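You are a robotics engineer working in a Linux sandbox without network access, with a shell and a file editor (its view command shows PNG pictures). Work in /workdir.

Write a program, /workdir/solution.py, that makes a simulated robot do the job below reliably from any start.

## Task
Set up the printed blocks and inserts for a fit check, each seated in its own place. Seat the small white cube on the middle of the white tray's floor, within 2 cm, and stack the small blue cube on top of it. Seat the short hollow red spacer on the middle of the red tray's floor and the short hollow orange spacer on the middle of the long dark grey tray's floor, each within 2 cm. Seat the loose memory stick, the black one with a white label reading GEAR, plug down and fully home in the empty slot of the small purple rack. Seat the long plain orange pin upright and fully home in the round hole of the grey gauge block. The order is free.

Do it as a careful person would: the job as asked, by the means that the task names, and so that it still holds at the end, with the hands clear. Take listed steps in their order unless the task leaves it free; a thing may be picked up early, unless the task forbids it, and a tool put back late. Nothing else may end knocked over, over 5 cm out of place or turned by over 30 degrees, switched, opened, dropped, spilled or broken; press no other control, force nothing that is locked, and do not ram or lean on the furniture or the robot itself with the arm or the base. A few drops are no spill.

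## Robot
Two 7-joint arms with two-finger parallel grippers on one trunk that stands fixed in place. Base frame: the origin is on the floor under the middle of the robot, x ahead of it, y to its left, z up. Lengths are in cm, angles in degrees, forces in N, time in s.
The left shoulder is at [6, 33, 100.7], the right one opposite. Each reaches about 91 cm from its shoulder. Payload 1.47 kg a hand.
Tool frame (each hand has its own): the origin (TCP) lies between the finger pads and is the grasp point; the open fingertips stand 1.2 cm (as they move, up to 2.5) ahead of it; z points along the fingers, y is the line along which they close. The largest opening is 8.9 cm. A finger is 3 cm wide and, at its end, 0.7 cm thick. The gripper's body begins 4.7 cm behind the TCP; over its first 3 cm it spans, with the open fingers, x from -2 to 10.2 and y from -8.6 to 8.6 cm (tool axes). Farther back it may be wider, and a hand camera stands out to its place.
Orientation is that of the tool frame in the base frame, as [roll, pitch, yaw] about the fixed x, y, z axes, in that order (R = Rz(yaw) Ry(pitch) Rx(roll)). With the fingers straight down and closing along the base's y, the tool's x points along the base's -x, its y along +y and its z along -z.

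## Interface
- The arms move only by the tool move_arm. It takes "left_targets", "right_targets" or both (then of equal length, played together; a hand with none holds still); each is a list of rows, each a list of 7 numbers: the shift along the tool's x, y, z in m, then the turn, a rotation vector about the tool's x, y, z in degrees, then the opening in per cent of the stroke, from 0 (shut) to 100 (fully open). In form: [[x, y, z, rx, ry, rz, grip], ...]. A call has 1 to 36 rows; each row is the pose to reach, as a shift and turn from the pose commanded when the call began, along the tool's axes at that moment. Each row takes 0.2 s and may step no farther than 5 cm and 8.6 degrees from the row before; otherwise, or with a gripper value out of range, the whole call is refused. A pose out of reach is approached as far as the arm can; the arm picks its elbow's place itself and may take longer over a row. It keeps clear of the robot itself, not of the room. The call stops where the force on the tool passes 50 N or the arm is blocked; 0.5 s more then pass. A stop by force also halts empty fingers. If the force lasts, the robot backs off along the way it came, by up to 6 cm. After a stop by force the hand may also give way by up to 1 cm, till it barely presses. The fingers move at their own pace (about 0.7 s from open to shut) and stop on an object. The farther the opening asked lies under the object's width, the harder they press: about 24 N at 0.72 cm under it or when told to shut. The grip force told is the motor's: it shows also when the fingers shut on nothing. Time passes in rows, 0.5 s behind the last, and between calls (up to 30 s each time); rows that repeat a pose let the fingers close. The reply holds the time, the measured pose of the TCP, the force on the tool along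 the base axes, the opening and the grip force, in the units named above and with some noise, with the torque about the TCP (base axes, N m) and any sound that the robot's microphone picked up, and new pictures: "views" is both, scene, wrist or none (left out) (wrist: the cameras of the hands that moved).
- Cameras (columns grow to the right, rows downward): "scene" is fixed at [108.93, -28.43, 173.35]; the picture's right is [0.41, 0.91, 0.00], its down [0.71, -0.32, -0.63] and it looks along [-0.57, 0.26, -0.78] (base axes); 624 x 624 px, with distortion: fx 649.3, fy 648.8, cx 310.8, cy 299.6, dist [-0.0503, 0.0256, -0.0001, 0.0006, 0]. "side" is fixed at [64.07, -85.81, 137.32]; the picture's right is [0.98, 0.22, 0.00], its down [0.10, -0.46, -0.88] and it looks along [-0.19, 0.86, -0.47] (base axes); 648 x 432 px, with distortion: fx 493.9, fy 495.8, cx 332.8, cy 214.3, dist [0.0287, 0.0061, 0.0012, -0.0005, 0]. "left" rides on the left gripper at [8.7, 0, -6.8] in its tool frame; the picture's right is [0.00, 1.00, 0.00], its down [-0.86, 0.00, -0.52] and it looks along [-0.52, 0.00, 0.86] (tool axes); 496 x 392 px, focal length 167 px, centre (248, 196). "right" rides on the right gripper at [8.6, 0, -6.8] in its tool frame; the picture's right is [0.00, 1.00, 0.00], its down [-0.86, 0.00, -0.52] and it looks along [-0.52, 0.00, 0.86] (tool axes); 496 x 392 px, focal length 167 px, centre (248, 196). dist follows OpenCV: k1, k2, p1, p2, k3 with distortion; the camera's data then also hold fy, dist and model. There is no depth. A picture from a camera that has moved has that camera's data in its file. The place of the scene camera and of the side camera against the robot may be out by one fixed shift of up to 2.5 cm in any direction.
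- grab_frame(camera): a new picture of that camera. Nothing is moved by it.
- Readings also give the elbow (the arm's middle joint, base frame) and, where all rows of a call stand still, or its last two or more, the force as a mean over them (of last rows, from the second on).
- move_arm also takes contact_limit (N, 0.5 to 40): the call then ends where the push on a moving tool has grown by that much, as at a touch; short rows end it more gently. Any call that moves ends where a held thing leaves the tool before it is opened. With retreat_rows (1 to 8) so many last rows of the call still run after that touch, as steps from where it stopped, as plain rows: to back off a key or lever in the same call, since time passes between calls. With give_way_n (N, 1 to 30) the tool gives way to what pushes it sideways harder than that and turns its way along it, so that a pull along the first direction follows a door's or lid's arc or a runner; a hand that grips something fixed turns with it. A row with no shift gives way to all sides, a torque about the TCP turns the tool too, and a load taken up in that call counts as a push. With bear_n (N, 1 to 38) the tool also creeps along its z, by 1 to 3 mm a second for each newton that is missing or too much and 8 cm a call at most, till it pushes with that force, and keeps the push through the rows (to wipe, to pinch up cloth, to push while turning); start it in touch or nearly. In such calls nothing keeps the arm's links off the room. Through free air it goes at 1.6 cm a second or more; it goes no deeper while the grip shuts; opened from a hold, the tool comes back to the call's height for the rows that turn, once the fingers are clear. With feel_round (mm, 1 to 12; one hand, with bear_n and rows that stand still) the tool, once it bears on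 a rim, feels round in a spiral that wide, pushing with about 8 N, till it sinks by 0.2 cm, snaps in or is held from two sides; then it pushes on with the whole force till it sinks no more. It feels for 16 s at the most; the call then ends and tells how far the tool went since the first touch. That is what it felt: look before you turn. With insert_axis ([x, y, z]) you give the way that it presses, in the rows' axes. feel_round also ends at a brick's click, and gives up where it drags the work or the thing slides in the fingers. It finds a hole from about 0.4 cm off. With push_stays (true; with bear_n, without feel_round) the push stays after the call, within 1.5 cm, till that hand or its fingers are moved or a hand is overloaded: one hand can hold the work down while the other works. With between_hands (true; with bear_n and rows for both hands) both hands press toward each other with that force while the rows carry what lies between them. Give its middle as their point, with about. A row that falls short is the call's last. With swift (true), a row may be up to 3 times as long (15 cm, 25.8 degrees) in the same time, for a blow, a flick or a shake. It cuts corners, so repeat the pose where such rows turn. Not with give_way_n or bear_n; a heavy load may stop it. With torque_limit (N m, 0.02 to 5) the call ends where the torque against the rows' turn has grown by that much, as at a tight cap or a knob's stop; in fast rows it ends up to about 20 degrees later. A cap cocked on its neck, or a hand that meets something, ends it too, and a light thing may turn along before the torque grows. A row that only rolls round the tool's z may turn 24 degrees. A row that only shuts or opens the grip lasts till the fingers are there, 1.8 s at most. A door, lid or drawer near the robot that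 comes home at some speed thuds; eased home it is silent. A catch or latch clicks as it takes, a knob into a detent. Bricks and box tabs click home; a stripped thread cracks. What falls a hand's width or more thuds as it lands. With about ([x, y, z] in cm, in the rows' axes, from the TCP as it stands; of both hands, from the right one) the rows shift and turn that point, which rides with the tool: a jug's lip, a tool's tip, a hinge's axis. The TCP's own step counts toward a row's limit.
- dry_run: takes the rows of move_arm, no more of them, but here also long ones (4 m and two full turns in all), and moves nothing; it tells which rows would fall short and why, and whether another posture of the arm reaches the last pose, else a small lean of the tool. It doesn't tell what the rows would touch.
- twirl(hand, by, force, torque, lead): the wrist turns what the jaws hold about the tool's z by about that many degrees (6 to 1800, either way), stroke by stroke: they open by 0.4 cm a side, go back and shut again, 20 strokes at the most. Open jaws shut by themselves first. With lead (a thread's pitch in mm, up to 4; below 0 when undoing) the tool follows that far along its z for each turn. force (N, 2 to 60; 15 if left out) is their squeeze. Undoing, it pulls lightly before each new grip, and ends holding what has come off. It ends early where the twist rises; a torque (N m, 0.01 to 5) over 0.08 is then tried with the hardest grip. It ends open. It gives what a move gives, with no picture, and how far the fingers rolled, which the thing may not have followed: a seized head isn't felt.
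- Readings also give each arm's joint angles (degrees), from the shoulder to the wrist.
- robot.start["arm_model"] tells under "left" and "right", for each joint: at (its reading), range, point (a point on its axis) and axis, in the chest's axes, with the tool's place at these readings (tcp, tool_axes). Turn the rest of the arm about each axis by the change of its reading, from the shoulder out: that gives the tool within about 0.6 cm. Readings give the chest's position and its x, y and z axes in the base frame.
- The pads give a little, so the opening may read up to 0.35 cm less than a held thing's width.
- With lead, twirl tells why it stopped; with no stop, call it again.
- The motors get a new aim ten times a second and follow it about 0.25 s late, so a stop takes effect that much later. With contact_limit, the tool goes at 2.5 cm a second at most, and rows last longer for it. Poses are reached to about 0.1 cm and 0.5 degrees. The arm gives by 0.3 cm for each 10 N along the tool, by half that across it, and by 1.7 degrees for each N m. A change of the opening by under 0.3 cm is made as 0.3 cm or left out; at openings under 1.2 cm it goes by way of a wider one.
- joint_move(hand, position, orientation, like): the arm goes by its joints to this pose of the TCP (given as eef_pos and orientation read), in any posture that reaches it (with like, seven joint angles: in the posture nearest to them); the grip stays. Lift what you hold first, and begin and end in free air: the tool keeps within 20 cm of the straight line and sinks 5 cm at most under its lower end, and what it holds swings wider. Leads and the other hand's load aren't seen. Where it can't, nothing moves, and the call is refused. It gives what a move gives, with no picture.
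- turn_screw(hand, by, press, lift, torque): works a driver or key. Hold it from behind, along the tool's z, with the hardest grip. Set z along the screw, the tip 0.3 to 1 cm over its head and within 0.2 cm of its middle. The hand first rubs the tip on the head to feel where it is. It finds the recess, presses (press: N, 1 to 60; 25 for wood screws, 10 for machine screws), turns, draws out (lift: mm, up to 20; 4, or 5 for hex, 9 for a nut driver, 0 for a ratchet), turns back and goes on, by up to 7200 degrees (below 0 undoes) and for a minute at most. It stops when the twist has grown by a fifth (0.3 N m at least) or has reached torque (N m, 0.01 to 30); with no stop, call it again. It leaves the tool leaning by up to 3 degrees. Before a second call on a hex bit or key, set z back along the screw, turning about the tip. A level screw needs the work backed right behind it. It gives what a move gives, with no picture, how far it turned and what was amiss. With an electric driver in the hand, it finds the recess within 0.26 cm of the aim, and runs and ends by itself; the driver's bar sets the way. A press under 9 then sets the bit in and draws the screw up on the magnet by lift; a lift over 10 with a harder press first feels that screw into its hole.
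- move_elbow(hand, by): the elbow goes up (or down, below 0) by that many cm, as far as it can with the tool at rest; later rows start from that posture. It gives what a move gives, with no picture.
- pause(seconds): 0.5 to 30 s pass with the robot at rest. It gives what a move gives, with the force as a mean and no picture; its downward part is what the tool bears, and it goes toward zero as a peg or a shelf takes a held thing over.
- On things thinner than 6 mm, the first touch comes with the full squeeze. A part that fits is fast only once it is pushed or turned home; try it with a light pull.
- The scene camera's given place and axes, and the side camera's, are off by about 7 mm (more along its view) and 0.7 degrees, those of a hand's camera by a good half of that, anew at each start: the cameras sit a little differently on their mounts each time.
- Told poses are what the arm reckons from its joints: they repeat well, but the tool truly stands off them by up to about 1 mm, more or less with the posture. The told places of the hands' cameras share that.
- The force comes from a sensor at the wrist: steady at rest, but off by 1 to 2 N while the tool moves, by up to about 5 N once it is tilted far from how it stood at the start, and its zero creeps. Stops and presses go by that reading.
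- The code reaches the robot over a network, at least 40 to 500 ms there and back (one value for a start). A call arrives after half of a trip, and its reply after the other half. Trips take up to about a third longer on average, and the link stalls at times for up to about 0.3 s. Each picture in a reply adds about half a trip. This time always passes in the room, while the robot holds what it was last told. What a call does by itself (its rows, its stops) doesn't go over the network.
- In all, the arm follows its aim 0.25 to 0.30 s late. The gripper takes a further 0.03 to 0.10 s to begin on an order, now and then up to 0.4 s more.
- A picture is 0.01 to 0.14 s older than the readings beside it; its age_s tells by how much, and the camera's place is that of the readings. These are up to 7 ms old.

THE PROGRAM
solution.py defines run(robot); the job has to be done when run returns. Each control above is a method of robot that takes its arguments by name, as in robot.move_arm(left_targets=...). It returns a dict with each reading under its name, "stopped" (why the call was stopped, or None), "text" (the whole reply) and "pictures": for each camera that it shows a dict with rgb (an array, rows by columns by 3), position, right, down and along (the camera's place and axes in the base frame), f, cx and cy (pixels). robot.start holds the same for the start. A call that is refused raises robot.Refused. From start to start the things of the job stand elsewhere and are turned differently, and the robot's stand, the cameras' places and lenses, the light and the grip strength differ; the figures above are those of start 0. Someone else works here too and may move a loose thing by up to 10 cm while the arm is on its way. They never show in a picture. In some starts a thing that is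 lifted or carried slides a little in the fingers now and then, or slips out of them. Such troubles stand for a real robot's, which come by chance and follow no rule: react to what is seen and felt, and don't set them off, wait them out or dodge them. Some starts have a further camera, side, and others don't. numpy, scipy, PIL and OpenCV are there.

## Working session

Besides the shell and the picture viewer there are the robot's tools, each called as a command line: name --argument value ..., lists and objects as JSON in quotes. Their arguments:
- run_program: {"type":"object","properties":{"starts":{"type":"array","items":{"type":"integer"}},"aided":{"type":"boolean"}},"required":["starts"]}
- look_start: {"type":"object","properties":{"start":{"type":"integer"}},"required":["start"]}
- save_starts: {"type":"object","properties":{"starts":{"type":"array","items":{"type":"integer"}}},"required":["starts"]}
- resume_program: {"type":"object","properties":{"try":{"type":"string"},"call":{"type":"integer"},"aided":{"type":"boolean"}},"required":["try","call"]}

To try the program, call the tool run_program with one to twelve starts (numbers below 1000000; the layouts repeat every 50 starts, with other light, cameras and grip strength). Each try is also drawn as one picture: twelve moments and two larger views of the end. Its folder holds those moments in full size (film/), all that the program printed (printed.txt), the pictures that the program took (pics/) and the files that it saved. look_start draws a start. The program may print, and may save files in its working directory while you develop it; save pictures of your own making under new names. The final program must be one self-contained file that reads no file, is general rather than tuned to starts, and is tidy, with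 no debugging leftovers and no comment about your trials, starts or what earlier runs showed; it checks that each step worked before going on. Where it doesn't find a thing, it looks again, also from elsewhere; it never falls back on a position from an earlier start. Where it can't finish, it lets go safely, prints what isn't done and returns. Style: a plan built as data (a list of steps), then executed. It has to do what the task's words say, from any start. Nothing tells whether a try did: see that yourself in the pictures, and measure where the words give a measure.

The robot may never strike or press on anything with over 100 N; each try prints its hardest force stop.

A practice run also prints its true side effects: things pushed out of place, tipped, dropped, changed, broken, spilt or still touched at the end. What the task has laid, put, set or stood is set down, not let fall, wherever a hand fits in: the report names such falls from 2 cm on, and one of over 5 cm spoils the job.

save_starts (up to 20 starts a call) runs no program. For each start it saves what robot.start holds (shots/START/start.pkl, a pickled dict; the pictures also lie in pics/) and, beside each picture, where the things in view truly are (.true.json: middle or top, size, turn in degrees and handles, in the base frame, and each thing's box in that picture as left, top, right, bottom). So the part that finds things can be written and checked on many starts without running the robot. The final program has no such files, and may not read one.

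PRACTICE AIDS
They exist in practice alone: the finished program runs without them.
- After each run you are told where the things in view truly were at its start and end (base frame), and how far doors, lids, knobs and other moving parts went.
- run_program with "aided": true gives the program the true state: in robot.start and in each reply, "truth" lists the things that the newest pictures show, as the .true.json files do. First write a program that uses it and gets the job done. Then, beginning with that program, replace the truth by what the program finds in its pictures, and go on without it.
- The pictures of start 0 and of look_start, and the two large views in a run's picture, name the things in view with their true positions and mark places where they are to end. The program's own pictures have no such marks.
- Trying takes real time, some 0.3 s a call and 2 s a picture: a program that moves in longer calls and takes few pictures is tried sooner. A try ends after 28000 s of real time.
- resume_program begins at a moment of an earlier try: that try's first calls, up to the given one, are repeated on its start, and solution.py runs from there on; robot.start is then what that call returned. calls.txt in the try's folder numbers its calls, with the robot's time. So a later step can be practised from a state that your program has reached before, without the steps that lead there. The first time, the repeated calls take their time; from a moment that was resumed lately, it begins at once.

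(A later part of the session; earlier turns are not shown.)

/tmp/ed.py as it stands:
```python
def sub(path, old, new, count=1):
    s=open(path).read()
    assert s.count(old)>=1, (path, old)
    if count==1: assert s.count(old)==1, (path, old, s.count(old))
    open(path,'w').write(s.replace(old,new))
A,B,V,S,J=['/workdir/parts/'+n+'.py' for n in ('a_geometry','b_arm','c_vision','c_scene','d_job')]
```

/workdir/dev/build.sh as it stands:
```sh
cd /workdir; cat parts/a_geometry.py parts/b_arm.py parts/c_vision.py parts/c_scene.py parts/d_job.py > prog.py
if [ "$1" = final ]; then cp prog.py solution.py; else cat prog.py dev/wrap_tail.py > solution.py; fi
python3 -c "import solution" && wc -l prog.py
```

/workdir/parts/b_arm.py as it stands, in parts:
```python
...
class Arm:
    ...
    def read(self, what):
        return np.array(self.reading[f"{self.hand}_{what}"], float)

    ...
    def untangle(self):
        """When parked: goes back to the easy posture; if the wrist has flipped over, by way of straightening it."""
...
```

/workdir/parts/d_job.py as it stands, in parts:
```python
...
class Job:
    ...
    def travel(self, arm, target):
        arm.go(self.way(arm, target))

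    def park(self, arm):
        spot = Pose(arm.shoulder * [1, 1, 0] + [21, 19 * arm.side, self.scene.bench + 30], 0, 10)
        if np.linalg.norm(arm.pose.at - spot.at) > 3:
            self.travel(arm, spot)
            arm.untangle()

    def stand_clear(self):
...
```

resume_program --try "024_start22" --call 170

```text
start 22: the program ran to its end; ended at 360 s after 3 calls; force stops 0; side effects: none; picture: runs/026_start22/film.png
truly, at the start (base frame, cm): printed test cube middle [39.6, -4.8, 91.0], turned 69.0 degrees; finished parts tray top [61.6, -2.5, 90.3], turned 115.0 degrees; printed test cube middle [45.4, -10.7, 91.0], turned -178.0 degrees; printed spacer middle [52.4, -44.2, 91.0], turned -16.0 degrees; scrap tray top [57.6, -33.5, 90.3], turned 174.0 degrees; printed spacer middle [37.0, 1.7, 91.0], turned 113.0 degrees; small prints tray top [55.2, 32.9, 90.3], turned 0.0 degrees; memory stick middle [44.1, 2.0, 93.9], turned -90.0 degrees; left rack slot top [45.0, -18.3, 90.4], turned -90.0 degrees; printed test pin middle [33.6, 45.1, 91.2], turned -14.0 degrees; gauge bore top [45.0, 3.0, 90.5], turned -90.0 degrees; memory stick middle [45.0, -21.7, 93.0], turned -90.0 degrees; stick rack middle [45.0, -20.0, 90.7], turned -90.0 degrees; bore gauge middle [45.0, 3.0, 91.7], turned -90.0 degrees; printer purge button middle [71.9, 16.5, 105.2], slid to -0.0 (shut 0.0, open 0.2); finished parts tray middle [61.6, -2.5, 91.5], turned 115.0 degrees
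truly, at the end (base frame, cm): printed test cube middle [61.7, -2.4, 91.4], turned 70.0 degrees; finished parts tray top [61.6, -2.5, 90.3], turned 115.0 degrees; printed test cube middle [61.7, -2.4, 93.4], turned -170.0 degrees; printed spacer middle [57.6, -33.5, 91.4], turned -25.0 degrees; scrap tray top [57.6, -33.5, 90.3], turned 174.0 degrees; printed spacer middle [55.3, 32.8, 91.4], turned 118.0 degrees; small prints tray top [55.2, 32.9, 90.3], turned 0.0 degrees; memory stick middle [45.0, -18.3, 93.0], turned -90.0 degrees; left rack slot top [45.0, -18.3, 90.4], turned -90.0 degrees; printed test pin middle [40.5, -7.8, 91.2], turned -52.0 degrees; gauge bore top [45.0, 3.0, 90.5], turned -90.0 degrees; memory stick middle [45.0, -21.7, 93.0], turned -90.0 degrees
truly, parts that move: printer purge button slides from 0 (shut) to 2 (open) mm: -0 at the start, -0 to -0 on the way, -0 at the end
[ 126.4    9.9 -175.3   88.1 -171.2  -94.8  132. ]
[ -9.  -43.1 -19.2 113.8  -8.6  97.7 -26.8] Pose(at=array([ 27.06, -51.1 , 119.81]), heading=np.float64(0.5), lean=np.float64(10.7)) 359.5
```

```bash
cd /workdir && cat > /tmp/ed4.py <<'EOF'
exec(open('/tmp/ed.py').read())
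sub(J,'''            self.travel(arm, spot)
            arm.untangle()
''','''            self.travel(arm, spot)
        arm.untangle()
''')
EOF
python3 /tmp/ed4.py && bash dev/build.sh
```

```text
1749 prog.py
```

run_program --starts '[71,72,122,78,75,210]' --aided true

```text
start 71: the program ran to its end; ended at 416 s after 173 calls; force stops 0; side effects: none; picture: runs/027_start71/film.png
truly, at the start (base frame, cm): printed test cube middle [38.9, 5.2, 91.0], turned -19.0 degrees; finished parts tray top [67.1, -6.0, 90.3], turned 79.0 degrees; printed test cube middle [53.9, -9.1, 91.0], turned 132.0 degrees; printed spacer middle [49.5, -46.5, 91.0], turned -40.0 degrees; scrap tray top [68.2, -29.6, 90.3], turned -87.0 degrees; printed spacer middle [38.0, -7.1, 91.0], turned -167.0 degrees; small prints tray top [63.4, 32.8, 90.3], turned -85.0 degrees; memory stick middle [49.1, 2.0, 93.9], turned -90.0 degrees; left rack slot top [50.0, -18.3, 90.4], turned -90.0 degrees; printed test pin middle [45.2, 28.9, 93.0], turned 155.0 degrees; gauge bore top [50.0, 3.0, 90.5], turned -90.0 degrees; bore gauge middle [50.0, 3.0, 91.7], turned -90.0 degrees; memory stick middle [50.0, -21.7, 93.0], turned -90.0 degrees; stick rack middle [50.0, -20.0, 90.7], turned -90.0 degrees; printer purge button middle [76.9, 16.5, 105.2], slid to -0.0 (shut 0.0, open 0.2); printer heat button middle [76.9, 19.7, 105.2], slid to -0.0 (shut 0.0, open 0.2)
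truly, at the end (base frame, cm): printed test cube middle [67.1, -6.0, 91.4], turned -26.0 degrees; finished parts tray top [67.1, -6.0, 90.3], turned 79.0 degrees; printed test cube middle [67.2, -6.1, 93.4], turned 139.0 degrees; printed spacer middle [68.2, -29.5, 91.4], turned -32.0 degrees; scrap tray top [68.2, -29.6, 90.3], turned -87.0 degrees; printed spacer middle [63.4, 33.0, 91.4], turned -167.0 degrees; small prints tray top [63.4, 32.8, 90.3], turned -85.0 degrees; memory stick middle [49.9, -18.4, 93.0], turned -90.0 degrees; left rack slot top [50.0, -18.3, 90.4], turned -90.0 degrees; printed test pin middle [50.1, 2.9, 93.5], turned 146.0 degrees; gauge bore top [50.1, 2.9, 90.5], turned -90.0 degrees
truly, parts that move: printer purge button slides from 0 (shut) to 2 (open) mm: -0 at the start, -0 to -0 on the way, -0 at the end; printer heat button slides from 0 (shut) to 2 (open) mm: -0 at the start, -0 to -0 on the way, -0 at the end; printer print button slides from 0 (shut) to 2 (open) mm: -0 at the start, -0 to -0 on the way, -0 at the end; printer home button slides from 0 (shut) to 2 (open) mm: -0 at the start, -0 to -0 on the way, -0 at the end; printer stop button slides from 0 (shut) to 2 (open) mm: -0 at the start, -0 to -0 on the way, -0 at the end; printer power switch turns from -12 (shut) to 12 (open) degrees: 12 at the start, 12 to 12 on the way, 12 at the end; printer load button slides from 0 (shut) to 2 (open) mm: -0 at the start, -0 to -0 on the way, -0 at the end; printer unload button slides from 0 (shut) to 2 (open) mm: -0 at the start, -0 to -0 on the way, -0 at the end
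Everything is seated.

start 72: the program ran to its end; ended at 342 s after 172 calls; force stops 0; side effects: none; picture: runs/027_start72/film.png
truly, at the start (base frame, cm): printed test cube middle [39.6, -4.8, 91.0], turned 69.0 degrees; finished parts tray top [61.6, -2.5, 90.3], turned 115.0 degrees; printed test cube middle [45.4, -10.7, 91.0], turned -178.0 degrees; printed spacer middle [52.4, -44.2, 91.0], turned -16.0 degrees; scrap tray top [57.6, -33.5, 90.3], turned 174.0 degrees; printed spacer middle [37.0, 1.7, 91.0], turned 113.0 degrees; small prints tray top [55.2, 32.9, 90.3], turned 0.0 degrees; memory stick middle [44.1, 2.0, 93.9], turned -90.0 degrees; left rack slot top [45.0, -18.3, 90.4], turned -90.0 degrees; printed test pin middle [33.6, 45.1, 91.2], turned -14.0 degrees; gauge bore top [45.0, 3.0, 90.5], turned -90.0 degrees; memory stick middle [45.0, -21.7, 93.0], turned -90.0 degrees; stick rack middle [45.0, -20.0, 90.7], turned -90.0 degrees; bore gauge middle [45.0, 3.0, 91.7], turned -90.0 degrees; printer purge button middle [71.9, 16.5, 105.2], slid to -0.0 (shut 0.0, open 0.2); printer heat button middle [71.9, 19.7, 105.2], slid to -0.0 (shut 0.0, open 0.2)
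truly, at the end (base frame, cm): printed test cube middle [61.7, -2.4, 91.4], turned 70.0 degrees; finished parts tray top [61.6, -2.5, 90.3], turned 115.0 degrees; printed test cube middle [61.8, -2.4, 93.4], turned -169.0 degrees; printed spacer middle [57.6, -33.4, 91.4], turned -13.0 degrees; scrap tray top [57.6, -33.5, 90.3], turned 174.0 degrees; printed spacer middle [55.2, 32.9, 91.4], turned 111.0 degrees; small prints tray top [55.2, 32.9, 90.3], turned 0.0 degrees; memory stick middle [45.0, -18.4, 93.0], turned -90.0 degrees; left rack slot top [45.0, -18.3, 90.4], turned -90.0 degrees; printed test pin middle [45.1, 3.0, 93.5], turned -91.0 degrees; gauge bore top [45.1, 2.9, 90.5], turned -90.0 degrees; memory stick middle [45.0, -21.7, 93.0], turned -90.0 degrees; small prints tray middle [55.2, 32.9, 91.2], turned 0.0 degrees
truly, parts that move: printer purge button slides from 0 (shut) to 2 (open) mm: -0 at the start, -0 to -0 on the way, -0 at the end; printer heat button slides from 0 (shut) to 2 (open) mm: -0 at the start, -0 to -0 on the way, -0 at the end; printer print button slides from 0 (shut) to 2 (open) mm: -0 at the start, -0 to -0 on the way, -0 at the end; printer home button slides from 0 (shut) to 2 (open) mm: -0 at the start, -0 to -0 on the way, -0 at the end; printer stop button slides from 0 (shut) to 2 (open) mm: -0 at the start, -0 to -0 on the way, -0 at the end; printer load button slides from 0 (shut) to 2 (open) mm: -0 at the start, -0 to -0 on the way, -0 at the end; printer bed out button slides from 0 (shut) to 2 (open) mm: -0 at the start, -0 to -0 on the way, -0 at the end; printer power switch turns from -12 (shut) to 12 (open) degrees: 12 at the start, 12 to 12 on the way, 12 at the end
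Everything is seated.

start 122: the program ran to its end; ended at 391 s after 172 calls; force stops 0; side effects: none; picture: runs/027_start122/film.png
truly, at the start (base frame, cm): printed test cube middle [39.6, -4.8, 91.0], turned 69.0 degrees; finished parts tray top [61.6, -2.5, 90.3], turned 115.0 degrees; printed test cube middle [45.4, -10.7, 91.0], turned -178.0 degrees; printed spacer middle [52.4, -44.2, 91.0], turned -16.0 degrees; scrap tray top [57.6, -33.5, 90.3], turned 174.0 degrees; printed spacer middle [37.0, 1.7, 91.0], turned 113.0 degrees; small prints tray top [55.2, 32.9, 90.3], turned 0.0 degrees; memory stick middle [44.1, 2.0, 93.9], turned -90.0 degrees; left rack slot top [45.0, -18.3, 90.4], turned -90.0 degrees; printed test pin middle [33.6, 45.1, 91.2], turned -14.0 degrees; gauge bore top [45.0, 3.0, 90.5], turned -90.0 degrees; bore gauge middle [45.0, 3.0, 91.7], turned -90.0 degrees; memory stick middle [45.0, -21.7, 93.0], turned -90.0 degrees; stick rack middle [45.0, -20.0, 90.7], turned -90.0 degrees; printer purge button middle [71.9, 16.5, 105.2], slid to -0.0 (shut 0.0, open 0.2); printer heat button middle [71.9, 19.7, 105.2], slid to -0.0 (shut 0.0, open 0.2)
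truly, at the end (base frame, cm): printed test cube middle [61.6, -2.5, 91.4], turned 70.0 degrees; finished parts tray top [61.6, -2.5, 90.3], turned 115.0 degrees; printed test cube middle [61.6, -2.5, 93.4], turned -171.0 degrees; printed spacer middle [57.6, -33.5, 91.4], turned -12.0 degrees; scrap tray top [57.6, -33.5, 90.3], turned 174.0 degrees; printed spacer middle [55.2, 32.9, 91.4], turned 118.0 degrees; small prints tray top [55.2, 32.9, 90.3], turned 0.0 degrees; memory stick middle [45.0, -18.2, 93.0], turned -90.0 degrees; left rack slot top [45.0, -18.3, 90.4], turned -90.0 degrees; printed test pin middle [45.0, 2.8, 93.5], turned -88.0 degrees; gauge bore top [45.1, 2.8, 90.5], turned -91.0 degrees; memory stick middle [45.0, -21.7, 93.0], turned -90.0 degrees
truly, parts that move: printer purge button slides from 0 (shut) to 2 (open) mm: -0 at the start, -0 to -0 on the way, -0 at the end; printer heat button slides from 0 (shut) to 2 (open) mm: -0 at the start, -0 to -0 on the way, -0 at the end; printer print button slides from 0 (shut) to 2 (open) mm: -0 at the start, -0 to -0 on the way, -0 at the end; printer home button slides from 0 (shut) to 2 (open) mm: -0 at the start, -0 to -0 on the way, -0 at the end; printer stop button slides from 0 (shut) to 2 (open) mm: -0 at the start, -0 to -0 on the way, -0 at the end; printer load button slides from 0 (shut) to 2 (open) mm: -0 at the start, -0 to -0 on the way, -0 at the end; printer bed out button slides from 0 (shut) to 2 (open) mm: -0 at the start, -0 to -0 on the way, -0 at the end; printer power switch turns from -12 (shut) to 12 (open) degrees: 12 at the start, 12 to 12 on the way, 12 at the end
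Everything is seated.

start 78: the program ran to its end; ended at 378 s after 178 calls; force stops 0; side effects: none; picture: runs/027_start78/film.png
truly, at the start (base frame, cm): printed test cube middle [34.4, 14.7, 91.0], turned -35.0 degrees; finished parts tray top [63.0, -3.5, 90.3], turned -90.0 degrees; printed test cube middle [51.1, -14.4, 91.0], turned 65.0 degrees; printed spacer middle [56.9, -40.1, 91.0], turned 41.0 degrees; scrap tray top [56.5, -25.4, 90.3], turned 1.0 degrees; printed spacer middle [37.4, 3.7, 91.0], turned -130.0 degrees; small prints tray top [47.1, 45.5, 90.3], turned -45.0 degrees; memory stick middle [44.1, 7.0, 93.9], turned -90.0 degrees; left rack slot top [45.0, -13.3, 90.4], turned -90.0 degrees; printed test pin middle [57.2, 17.0, 93.0], turned 171.0 degrees; gauge bore top [45.0, 8.0, 90.5], turned -90.0 degrees; memory stick middle [45.0, -16.7, 93.0], turned -90.0 degrees; stick rack middle [45.0, -15.0, 90.7], turned -90.0 degrees; bore gauge middle [45.0, 8.0, 91.7], turned -90.0 degrees; scrap tray middle [56.5, -25.4, 91.7], turned 1.0 degrees; printer purge button middle [71.9, 21.5, 105.2], slid to -0.0 (shut 0.0, open 0.2)
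truly, at the end (base frame, cm): printed test cube middle [63.1, -3.4, 91.4], turned -45.0 degrees; finished parts tray top [63.0, -3.5, 90.3], turned -90.0 degrees; printed test cube middle [63.1, -3.4, 93.4], turned 120.0 degrees; printed spacer middle [56.5, -25.3, 91.4], turned 44.0 degrees; scrap tray top [56.5, -25.4, 90.3], turned 1.0 degrees; printed spacer middle [47.1, 45.5, 91.4], turned -74.0 degrees; small prints tray top [47.1, 45.5, 90.3], turned -45.0 degrees; memory stick middle [45.0, -13.2, 93.0], turned -90.0 degrees; left rack slot top [45.0, -13.3, 90.4], turned -90.0 degrees; printed test pin middle [45.0, 7.9, 93.5], turned 175.0 degrees; gauge bore top [45.0, 7.9, 90.5], turned -90.0 degrees; small prints tray middle [47.1, 45.5, 91.2], turned -45.0 degrees
truly, parts that move: printer purge button slides from 0 (shut) to 2 (open) mm: -0 at the start, -0 to -0 on the way, -0 at the end; printer print button slides from 0 (shut) to 2 (open) mm: -0 at the start, -0 to -0 on the way, -0 at the end; printer heat button slides from 0 (shut) to 2 (open) mm: -0 at the start, -0 to -0 on the way, -0 at the end; printer stop button slides from 0 (shut) to 2 (open) mm: -0 at the start, -0 to -0 on the way, -0 at the end; printer bed out button slides from 0 (shut) to 2 (open) mm: -0 at the start, -0 to -0 on the way, -0 at the end; dryer start button slides from 0 (shut) to 2 (open) mm: -0 at the start, -0 to -0 on the way, -0 at the end; printer power switch turns from -12 (shut) to 12 (open) degrees: 12 at the start, 12 to 12 on the way, 12 at the end; printer load button slides from 0 (shut) to 2 (open) mm: -0 at the start, -0 to -0 on the way, -0 at the end
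red spacer: the right hand fell short of its pose
Everything is seated.

start 75: the program ran to its end; ended at 400 s after 172 calls; force stops 0; side effects: none; picture: runs/027_start75/film.png
truly, at the start (base frame, cm): printed test cube middle [34.8, 14.2, 91.0], turned -21.0 degrees; finished parts tray top [58.6, 5.4, 90.3], turned 83.0 degrees; printed test cube middle [54.6, -11.5, 91.0], turned 103.0 degrees; printed spacer middle [39.7, -20.1, 91.0], turned -89.0 degrees; scrap tray top [65.4, -30.3, 90.3], turned -175.0 degrees; printed spacer middle [34.4, -10.5, 91.0], turned 128.0 degrees; small prints tray top [45.8, 38.5, 90.3], turned 117.0 degrees; memory stick middle [44.1, 7.0, 93.9], turned -90.0 degrees; left rack slot top [45.0, -13.3, 90.4], turned -90.0 degrees; printed test pin middle [40.5, -4.1, 93.0], turned -48.0 degrees; gauge bore top [45.0, 8.0, 90.5], turned -90.0 degrees; bore gauge middle [45.0, 8.0, 91.7], turned -90.0 degrees; memory stick middle [45.0, -16.7, 93.0], turned -90.0 degrees; stick rack middle [45.0, -15.0, 90.7], turned -90.0 degrees; finished parts tray middle [58.6, 5.4, 91.5], turned 83.0 degrees; small prints tray middle [45.8, 38.5, 91.2], turned 117.0 degrees
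truly, at the end (base frame, cm): printed test cube middle [58.6, 5.4, 91.4], turned -22.0 degrees; finished parts tray top [58.6, 5.4, 90.3], turned 83.0 degrees; printed test cube middle [58.7, 5.4, 93.4], turned 113.0 degrees; printed spacer middle [65.5, -30.3, 91.4], turned -143.0 degrees; scrap tray top [65.4, -30.3, 90.3], turned -175.0 degrees; printed spacer middle [45.8, 38.5, 91.4], turned 131.0 degrees; small prints tray top [45.8, 38.5, 90.3], turned 117.0 degrees; memory stick middle [44.9, -13.3, 93.0], turned -90.0 degrees; left rack slot top [45.0, -13.3, 90.4], turned -90.0 degrees; printed test pin middle [44.9, 8.0, 93.5], turned -52.0 degrees; gauge bore top [44.9, 8.0, 90.5], turned -91.0 degrees; small prints tray middle [45.8, 38.5, 91.2], turned 117.0 degrees
truly, parts that move: printer print button slides from 0 (shut) to 2 (open) mm: -0 at the start, -0 to -0 on the way, -0 at the end; printer heat button slides from 0 (shut) to 2 (open) mm: -0 at the start, -0 to -0 on the way, -0 at the end; printer home button slides from 0 (shut) to 2 (open) mm: -0 at the start, -0 to -0 on the way, -0 at the end; printer purge button slides from 0 (shut) to 2 (open) mm: -0 at the start, -0 to -0 on the way, -0 at the end; printer stop button slides from 0 (shut) to 2 (open) mm: -0 at the start, -0 to -0 on the way, -0 at the end; printer load button slides from 0 (shut) to 2 (open) mm: -0 at the start, -0 to -0 on the way, -0 at the end; printer bed out button slides from 0 (shut) to 2 (open) mm: -0 at the start, -0 to -0 on the way, -0 at the end; dryer start button slides from 0 (shut) to 2 (open) mm: -0 at the start, -0 to -0 on the way, -0 at the end
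Everything is seated.

start 210: the program ran to its end; ended at 422 s after 183 calls; force stops 0; side effects: none; picture: runs/027_start210/film.png
truly, at the start (base frame, cm): printed test cube middle [41.2, -3.9, 91.0], turned -17.0 degrees; finished parts tray top [62.7, 0.2, 90.3], turned 92.0 degrees; printed test cube middle [46.2, -7.4, 91.0], turned 43.0 degrees; printed spacer middle [59.1, -45.4, 91.0], turned 175.0 degrees; scrap tray top [67.4, -28.4, 90.3], turned -161.0 degrees; printed spacer middle [40.5, -24.3, 91.0], turned 67.0 degrees; small prints tray top [50.2, 29.7, 90.3], turned -171.0 degrees; memory stick middle [49.1, 7.0, 93.9], turned -90.0 degrees; left rack slot top [50.0, -13.3, 90.4], turned -90.0 degrees; printed test pin middle [48.7, -2.8, 93.0], turned -55.0 degrees; gauge bore top [50.0, 8.0, 90.5], turned -90.0 degrees; memory stick middle [50.0, -16.7, 93.0], turned -90.0 degrees; stick rack middle [50.0, -15.0, 90.7], turned -90.0 degrees; bore gauge middle [50.0, 8.0, 91.7], turned -90.0 degrees; small prints tray middle [50.2, 29.7, 91.2], turned -171.0 degrees; scrap tray middle [67.4, -28.4, 91.7], turned -161.0 degrees
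truly, at the end (base frame, cm): printed test cube middle [62.8, 0.2, 91.4], turned -13.0 degrees; finished parts tray top [62.7, 0.2, 90.3], turned 92.0 degrees; printed test cube middle [62.8, 0.1, 93.4], turned 47.0 degrees; printed spacer middle [67.4, -28.5, 91.4], turned 180.0 degrees; scrap tray top [67.4, -28.4, 90.3], turned -161.0 degrees; printed spacer middle [50.2, 29.7, 91.4], turned 75.0 degrees; small prints tray top [50.2, 29.7, 90.3], turned -171.0 degrees; memory stick middle [50.0, -13.4, 93.0], turned -90.0 degrees; left rack slot top [50.0, -13.3, 90.4], turned -90.0 degrees; printed test pin middle [50.1, 7.9, 93.5], turned -53.0 degrees; gauge bore top [50.1, 7.9, 90.5], turned -90.0 degrees; small prints tray middle [50.2, 29.7, 91.2], turned -171.0 degrees
truly, parts that move: printer print button slides from 0 (shut) to 2 (open) mm: -0 at the start, -0 to -0 on the way, -0 at the end; printer stop button slides from 0 (shut) to 2 (open) mm: -0 at the start, -0 to -0 on the way, -0 at the end; dryer start button slides from 0 (shut) to 2 (open) mm: -0 at the start, -0 to -0 on the way, -0 at the end; printer power switch turns from -12 (shut) to 12 (open) degrees: 12 at the start, 12 to 12 on the way, 12 at the end; printer unload button slides from 0 (shut) to 2 (open) mm: -0 at the start, -0 to -0 on the way, -0 at the end; printer load button slides from 0 (shut) to 2 (open) mm: -0 at the start, -0 to -0 on the way, -0 at the end; printer home button slides from 0 (shut) to 2 (open) mm: -0 at the start, -0 to -0 on the way, -0 at the end; printer purge button slides from 0 (shut) to 2 (open) mm: -0 at the start, -0 to -0 on the way, -0 at the end
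Everything is seated.
```

```bash
cd /workdir && cat dev/build.sh && bash dev/build.sh final && wc -l solution.py && awk 'length>120' solution.py | wc -l && grep -n "pickle\|open(\|trace\|truth" solution.py | head
```

```text
cd /workdir; cat parts/a_geometry.py parts/b_arm.py parts/c_vision.py parts/c_scene.py parts/d_job.py > prog.py
if [ "$1" = final ]; then cp prog.py solution.py; else cat prog.py dev/wrap_tail.py > solution.py; fi
python3 -c "import solution" && wc -l prog.py
1749 prog.py
1749 solution.py
0
```

```bash
cd /workdir && cat parts/a_geometry.py parts/b_arm.py
```

```text
"""Sets up the printed blocks and inserts for a fit check.

Lengths are in cm and angles in degrees. Places are in the base frame unless a name says otherwise.
"""
from contextlib import contextmanager, suppress
from dataclasses import dataclass, replace
from functools import cache, cached_property
from typing import Callable

import cv2
import numpy as np
from scipy import ndimage
from scipy.spatial.transform import Rotation


class Mishap(Exception):
    """Something did not go as planned, and the step has to be begun again."""


class DeadEnd(Mishap):
    """A mishap after which only a new survey of the bench can help."""


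@contextmanager
def reported(what):
    """Tells of a failure of any kind, and lets the job go on."""
    try:
        yield
    except Exception as failure:
        print(f"{what}: {failure}")


def first(entry):
    return entry[0]


# ------------------------------------------------------------------------------------------ poses

UP = np.array([0.0, 0.0, 1.0])


def wrap(angle, period=360):
    return (angle + period / 2) % period - period / 2


def level(heading):
    """The level unit vector with this heading."""
    return np.array([np.cos(np.radians(heading)), np.sin(np.radians(heading)), 0.0])


@dataclass(frozen=True, eq=False)
class Pose:
    """Where a thing or a hand is. Its own y axis is always level.

    At lean 0 its z axis points up and its x axis along the heading. Leaning swings its foot (a hand's
    fingers) toward the heading, so at lean 90 it lies flat. A hand's camera is on its +x side.
    """
    at: np.ndarray
    heading: float = 0.0
    lean: float = 0.0

    @cached_property
    def axes(self):
        ahead, side = level(self.heading), level(self.heading + 90)
        cos, sin = np.cos(np.radians(self.lean)), np.sin(np.radians(self.lean))
        return np.column_stack([cos * ahead + sin * UP, side, cos * UP - sin * ahead])

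    @property
    def lying(self):
        return bool(abs(self.lean) > 45)

    def place(self, points):
        """Takes points from this pose's own axes into the base frame."""
        return self.at + np.asarray(points, float) @ self.axes.T

    def local(self, points):
        return (np.asarray(points, float) - self.at) @ self.axes

    def moved(self, shift):
        return replace(self, at=self.at + shift)

    def raised(self, height):
        return self.moved([0, 0, height])

    def way_to(self, other, step, turn):
        """Evenly spaced poses up to the other one, at most step and turn apart."""
        shift, swing, tip = other.at - self.at, other.heading - self.heading, other.lean - self.lean
        count = max(1, int(np.ceil(max(np.linalg.norm(shift) / step, np.hypot(swing, tip) / turn))))
        return [Pose(self.at + t * shift, self.heading + t * swing, self.lean + t * tip)
                for t in np.arange(1, count + 1) / count]

    def carried(self, hold):
        """The pose of a thing that this hand has in that hold (its pose in the hand's own axes)."""
        return Pose(self.place(hold.at), self.heading + hold.heading, self.lean + hold.lean)

    def carrier(self, hold):
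        """The pose of the hand that has this thing in that hold."""
        hand = Pose(self.at, self.heading - hold.heading, self.lean - hold.lean)
        return hand.moved(-hand.axes @ hold.at)


# ----------------------------------------------------------------------------------------- things

def outline(length, width, radius=0.0, corner_points=5):
    """The corners, anticlockwise, of a rectangle whose corners are rounded with this radius."""
    turns = np.linspace(0, 90, corner_points) if radius else [0]
    signs = [(1, 1), (-1, 1), (-1, -1), (1, -1)]
    return np.array([np.multiply(sign, [length / 2 - radius, width / 2 - radius]) + radius * level(90 * k + turn)[:2]
                     for k, sign in enumerate(signs) for turn in turns])


def circle(diameter):
    return np.array([diameter / 2 * level(turn)[:2] for turn in range(0, 360, 15)])


@dataclass(frozen=True, eq=False)
class Prism:
    """A convex part of a thing, in the thing's own axes."""
    ring: np.ndarray
    bottom: float
    top: float
    colour: str
    hollow: np.ndarray = None       # the ring of a hole or a tray's inside
    floor: float = None             # how high a tray's inside lies

    @cached_property
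    def corners(self):
        return np.array([[x, y, z] for z in (self.bottom, self.top) for x, y in self.ring])


@dataclass(frozen=True, eq=False)
class Kind:
    """The make of a thing. Its own origin is its middle, and its z axis points up when it stands."""
    size: tuple
    parts: tuple
    period: float                   # it looks the same after a turn by this much; 0 if it is round
    leans: tuple = (0,)             # the ways it can rest
    bare: float = None              # how much of its foot the fingers leave free; None if it is not to be lifted

    def half_height(self, lean):
        return self.size[2 if abs(lean) < 45 else 0] / 2

    @cached_property
    def corners(self):
        return np.vstack([part.corners for part in self.parts])


def cube(colour):
    return Kind((2, 2, 2), (Prism(outline(2, 2), -1, 1, colour),), period=90, bare=0.3)


def rod(colour, height, bare, hollow=None):
    part = Prism(circle(2.4), -height / 2, height / 2, colour, hollow)
    return Kind((2.4, 2.4, height), (part,), period=0, leans=(0, 90), bare=bare)


def stick(body, plug):
    parts = Prism(outline(*body), -1.4, 2.6, "black"), Prism(outline(*plug), -2.6, -1.4, "steel")
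    return Kind((*body, 5.2), parts, period=180, leans=(90,), bare=2.0)


def tray(colour, width, length, height):
    inside = outline(width - 1.4, length - 1.4, 1.2)
    part = Prism(outline(width, length, 1.9), -height / 2, height / 2, colour, inside, TRAY_FLOOR - height / 2)
    return Kind((width, length, height), (part,), period=180)


TRAY_FLOOR = 0.35
SLOT = np.array([0, 1.7])           # the rack's empty slot; the other stick stands opposite
KINDS = {
    "white tray": tray("white", 16.85, 24.85, 3.0),
    "red tray": tray("red", 13.85, 15.85, 3.5),
    "dark tray": tray("dark", 14.85, 34.85, 2.5),
    "gauge": Kind((6, 7, 3.5), (Prism(outline(6, 7), -1.75, 1.75, "grey", circle(2.5)),), period=180),
    "rack": Kind((3.2, 6.4, 1.4), (Prism(outline(3.2, 6.4), -0.7, 0.7, "purple", outline(0.7, 1.5) + SLOT),
                                   Prism(outline(0.8, 1.8) - SLOT, 0.9, 4.9, "white")), period=360),
    "pin": rod("orange", 6, bare=3.5),
    "stick": stick((0.8, 1.8), (0.45, 1.2)),
    "stick on edge": stick((1.8, 0.8), (1.2, 0.45)),
    "white cube": cube("white"),
    "blue cube": cube("blue"),
    "red spacer": rod("red", 2, bare=0.3, hollow=circle(1.0)),
    "orange spacer": rod("orange", 2, bare=0.3, hollow=circle(1.0)),
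}
# What a thing is taken for when it has fallen onto its narrow side.
ON_EDGE = {"stick": "stick on edge"}
# Where a thing's middle is when it is home in a hole, in the axes of what has the hole.
HOMES = {"stick": ("rack", (*SLOT, 2.3)), "pin": ("gauge", (0, 0, 1.75))}


# -------------------------------------------------------------------------- the hand and its room

OPEN = 8.88
FINGER_HALF_WIDTH = 1.5
CAMERA = np.array([8.7, 0, 6.8])    # in the hand's own axes


def finger_tip(opening):
    """How far the tips stand ahead of the TCP."""
    return np.interp(opening, [4.0, OPEN], [2.5, 1.2])


def hand_boxes(opening):
    """Boxes round the hand, as low and high corners in its own axes."""
    gap, tip = opening / 2, -finger_tip(opening)
    finger = [((-1.5, gap, tip), (1.5, gap + 0.7, tip + 1.3)),
              ((-1.5, gap, tip + 1.3), (1.5, gap + 1.0, tip + 3.6)),
              ((-1.7, gap, tip + 3.6), (1.7, gap + 2.6, 3.5)),
              ((-2.0, 1.0, 3.5), (2.0, gap + 4.5, 8.5))]
    mirrored = [((x0, -y1, z0), (x1, -y0, z1)) for (x0, y0, z0), (x1, y1, z1) in finger]
    body = [((-2.7, -5.5, 4.4), (2.7, 5.5, 8.0)), ((-4.1, -5.5, 8.0), (4.1, 5.5, 28.0)),
            ((-6.2, -1.9, 7.8), (-3.5, 1.9, 12.3)), ((3.7, -1.8, 8.0), (9.5, 1.8, 12.8))]
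    camera = [((7.3, -1.8, 5.6), (10.6, 1.8, 8.0)), ((7.3, -1.8, 7.0), (11.8, 1.8, 10.2))]
    return np.array(finger + mirrored + body + camera)


def skin(low, high, spacing):
    """Points all over the faces of a box."""
    ticks = [np.linspace(a, b, 1 + int(np.ceil((b - a) / spacing))) for a, b in zip(low, high)]
    points = np.stack(np.meshgrid(*ticks), -1).reshape(-1, 3)
    return points[((points == low) | (points == high)).any(1)]


@cache
def hand_points(opening):
    return np.vstack([skin(low, high, 0.5 if low[2] < 0 else 1.2) for low, high in hand_boxes(opening)])


CLEARANCE = 1.3                     # how high over things a hand or its load passes
TALL = 9.0                          # anything higher is not a thing of the job, and a fall from higher is a long one
CELL = 0.2                          # the maps of the bench have cells of this size
MAP_ORIGIN = np.array([15.0, -85.0])
MAP_SHAPE = (450, 850)


def cells(points):
    index = np.clip(np.rint((points[..., :2] - MAP_ORIGIN) / CELL).astype(int), 0, np.subtract(MAP_SHAPE, 1))
    return index[..., 0], index[..., 1]


def fill(picture, points, value):
    """Sets the cells of a map that lie under a convex body."""
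    hull = cv2.convexHull(np.float32((points[:, :2] - MAP_ORIGIN)[:, ::-1] / CELL))
    cv2.fillConvexPoly(picture, np.int32(np.rint(hull * 16)), float(value), shift=4)


def height_map(ground, poses):
    """The ground with these things standing on it."""
    heights = ground.copy()
    for name, pose in poses.items():
        for part in KINDS[name].parts:
            own, corners = np.zeros_like(heights), pose.place(part.corners)
            fill(own, corners, corners[:, 2].max())
            if part.floor is not None:
                floor = pose.place([[x, y, part.floor] for x, y in part.hollow - 0.6 * np.sign(part.hollow)])
                fill(own, floor, floor[0, 2])
            np.maximum(heights, own, out=heights)
    return heights


def disc(radius):
    return cv2.getStructuringElement(cv2.MORPH_ELLIPSE, (2 * round(radius / CELL) + 1,) * 2)


class Terrain:
    """Tells how much room there is round points above a height map."""
    MARGINS = (2.0, 1.0, 0.6, 0.2)

    def __init__(self, heights):
        self.heights = heights
        self.widened = [cv2.dilate(heights, disc(margin)) for margin in self.MARGINS]

    def room(self, points):
        """How far the points could be moved sideways without touching; 0 if they are not clear."""
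        under = cells(points)
        return next((margin for margin, heights in zip(self.MARGINS, self.widened)
                     if (points[:, 2] > heights[under]).all()), 0)

    def lift_needed(self, points, slow=False):
        """How far the points have to go up to be well clear of everything.

        If they move slowly, they would rather pass closer beside something tall than go over it.
        """
        under = cells(points)
        wide, close = ((heights[under] + CLEARANCE - points[:, 2]).max() for heights in self.widened[:2])
        return close if slow and wide > close + TALL else wide


# ------------------------------------------------------------------------------------------- arms

def camera_axes(picture):
    return np.array([picture[key] for key in ("right", "down", "along")], float)


class Arm:
    """One arm. Every move is laid out from the measured pose, and checked."""
    FLIP = np.diag([1.0, -1.0, -1.0])       # from a hand's own axes to the tool's
    MOST_ROWS = 36
    SQUEEZE = 1.5                           # the fingers are told to close this far under a thing's width
    WRIST_BACK, WRIST_ASIDE, STRETCH = 24.7, 7.6, 63.0
    EASY_POSTURE = (-10, -42, -20, 112, -9, 98, -27)    # when parked, with all joints far from their ends

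    def __init__(self, robot, hand):
        self.robot, self.hand, self.reading = robot, hand, robot.start
        self.shoulder = np.add(robot.start["chest position"],
                               robot.start["arm_model"][hand]["point"][0] @ np.array(robot.start["chest axes"]))
        self.side = np.sign(self.shoulder[1])
        camera = robot.start["pictures"][hand]
        self.mount = camera_axes(camera) @ (camera["position"] - self.read("eef_pos"))
        self.mount_error = np.zeros(6)      # the camera's true shift and turn against its told place, in its own axes
        self.opening = OPEN
        self.heading = self.bearing(self.read("eef_pos"))     # headings are read as the nearest to this one
        self.heading = self.pose.heading

    def read(self, what):
        return np.array(self.reading[f"{self.hand}_{what}"], float)

    @property
    def tool_axes(self):
        return Rotation.from_euler("xyz", self.read("orientation"), degrees=True).as_matrix()

    @property
    def pose(self):
        _, side, up = (self.tool_axes @ self.FLIP).T
        heading = self.heading + wrap(np.degrees(np.arctan2(-side[0], side[1])) - self.heading)
        return Pose(self.read("eef_pos"), heading, np.degrees(np.arctan2(-up @ level(heading), up[2])))

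    def bearing(self, at):
        return np.degrees(np.arctan2(at[1] - self.shoulder[1], at[0] - self.shoulder[0]))

    def unwound(self, pose):
        """The same pose, with the heading that the wrist reaches without a full turn."""
        bearing = self.bearing(pose.at)
        return replace(pose, heading=bearing + wrap(pose.heading - bearing))

    def strain(self, pose):
        """How awkward a pose is for this arm; infinite if it is out of reach."""
        x, y, z = pose.local(self.shoulder)
        stretch = np.hypot(np.hypot(x, y) - self.WRIST_ASIDE, z - self.WRIST_BACK)
        if stretch > self.STRETCH:
            return np.inf
        twist = wrap(pose.heading - self.bearing(pose.at))
        return (twist / 70) ** 2 + (max(stretch - 55, 0) / 4) ** 2 + (max(25 - stretch, 0) / 4) ** 2

    def rows(self, poses):
        at, axes = self.read("eef_pos"), self.tool_axes
        turns = Rotation.from_matrix([axes.T @ pose.axes @ self.FLIP for pose in poses]).as_rotvec(degrees=True)
        return [[*map(float, (pose.at - at) @ axes / 100), *map(float, turn), self.grip_percent]
                for pose, turn in zip(poses, turns)]

    @property
    def grip_percent(self):
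        return float(100 * self.opening / OPEN)

    def can_follow(self, *legs):
        """Whether it could go through these lists of poses, one after the other."""
        poses = [pose for leg in legs for pose in leg[::-(1 + len(leg) // 16)][::-1]]
        try:
            reply = self.robot.dry_run(**{f"{self.hand}_targets": self.rows(poses)})
        except self.robot.Refused:
            return False
        return not any("fall short" in key for key in reply)

    def send(self, rows, **options):
        try:
            self.reading = self.robot.move_arm(**{f"{self.hand}_targets": rows}, **options)
        except self.robot.Refused as refusal:
            raise Mishap(f"a move was refused: {refusal}") from None
        self.heading = self.pose.heading
        return self.reading["stopped"]

    def follow(self, poses, **options):
        """Goes through the poses; returns why it stopped early, or None."""
        for begin in range(0, len(poses), self.MOST_ROWS):
            batch = poses[begin:begin + self.MOST_ROWS]
            self.heading = (self.heading + batch[-1].heading) / 2
            if stopped := self.send(self.rows(batch), **options):
                return stopped
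        if len(self.pose.way_to(poses[-1], 1, 3)) > 1:
            raise Mishap(f"the {self.hand} hand fell short of its pose")
        return None

    def go(self, poses):
        if stopped := self.follow(poses):
            raise Mishap(stopped)

    def move(self, pose, step=3.0):
        self.go(self.pose.way_to(pose, step, 7))

    def rise(self, height):
        self.move(self.pose.raised(height), step=1.0)

    def lower(self, pose, past=0.0, slow=1.0, force=3.5):
        """Goes down to a pose and so far past it, slowly at the end; returns how high over it a touch came, or None."""
        near = pose.raised(min(slow, self.pose.at[2] - pose.at[2]))
        descent = self.pose.way_to(near, 0.5, 3) + near.way_to(pose.raised(-past), 0.08, 3)
        return self.pose.at[2] - pose.at[2] if self.follow(descent, contact_limit=force) else None

    def stand(self, rows=1, **options):
        return self.send([[0.0] * 6 + [self.grip_percent]] * rows, **options)

    def grip(self, opening):
        self.opening = opening
        self.stand()

    def close_on(self, width):
        self.grip(max(0, width - self.SQUEEZE))

    def holds(self, width):
        return self.opening < width and abs(self.read("grip_width") - width + 0.1) < 0.35

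    def is_over(self, pose):
        return len(self.pose.way_to(pose.raised(self.pose.at[2] - pose.at[2]), 2.5, 10)) == 1

    def look(self):
        self.stand(views="wrist")
        return View(self)

    def swing_to(self, pose):
        """Goes to a pose by its joints, in the posture that is nearest to the easy one."""
        angles = Rotation.from_matrix(pose.axes @ self.FLIP).as_euler("xyz", degrees=True)
        self.reading = self.robot.joint_move(hand=self.hand, position=pose.at.tolist(), orientation=angles.tolist(),
                                             like=list(self.EASY_POSTURE))

    def untangle(self):
        """When parked: goes back to the easy posture; if the wrist has flipped over, by way of straightening it."""
        parked = self.pose
        straight = Pose(parked.at + [12, 0, 8], parked.heading, 60)
        for poses in ([parked], [straight, parked]):
            if np.abs(self.read("joint angles") - self.EASY_POSTURE).max() > 35:
                with suppress(self.robot.Refused):
                    for pose in poses:
                        self.swing_to(pose)
```

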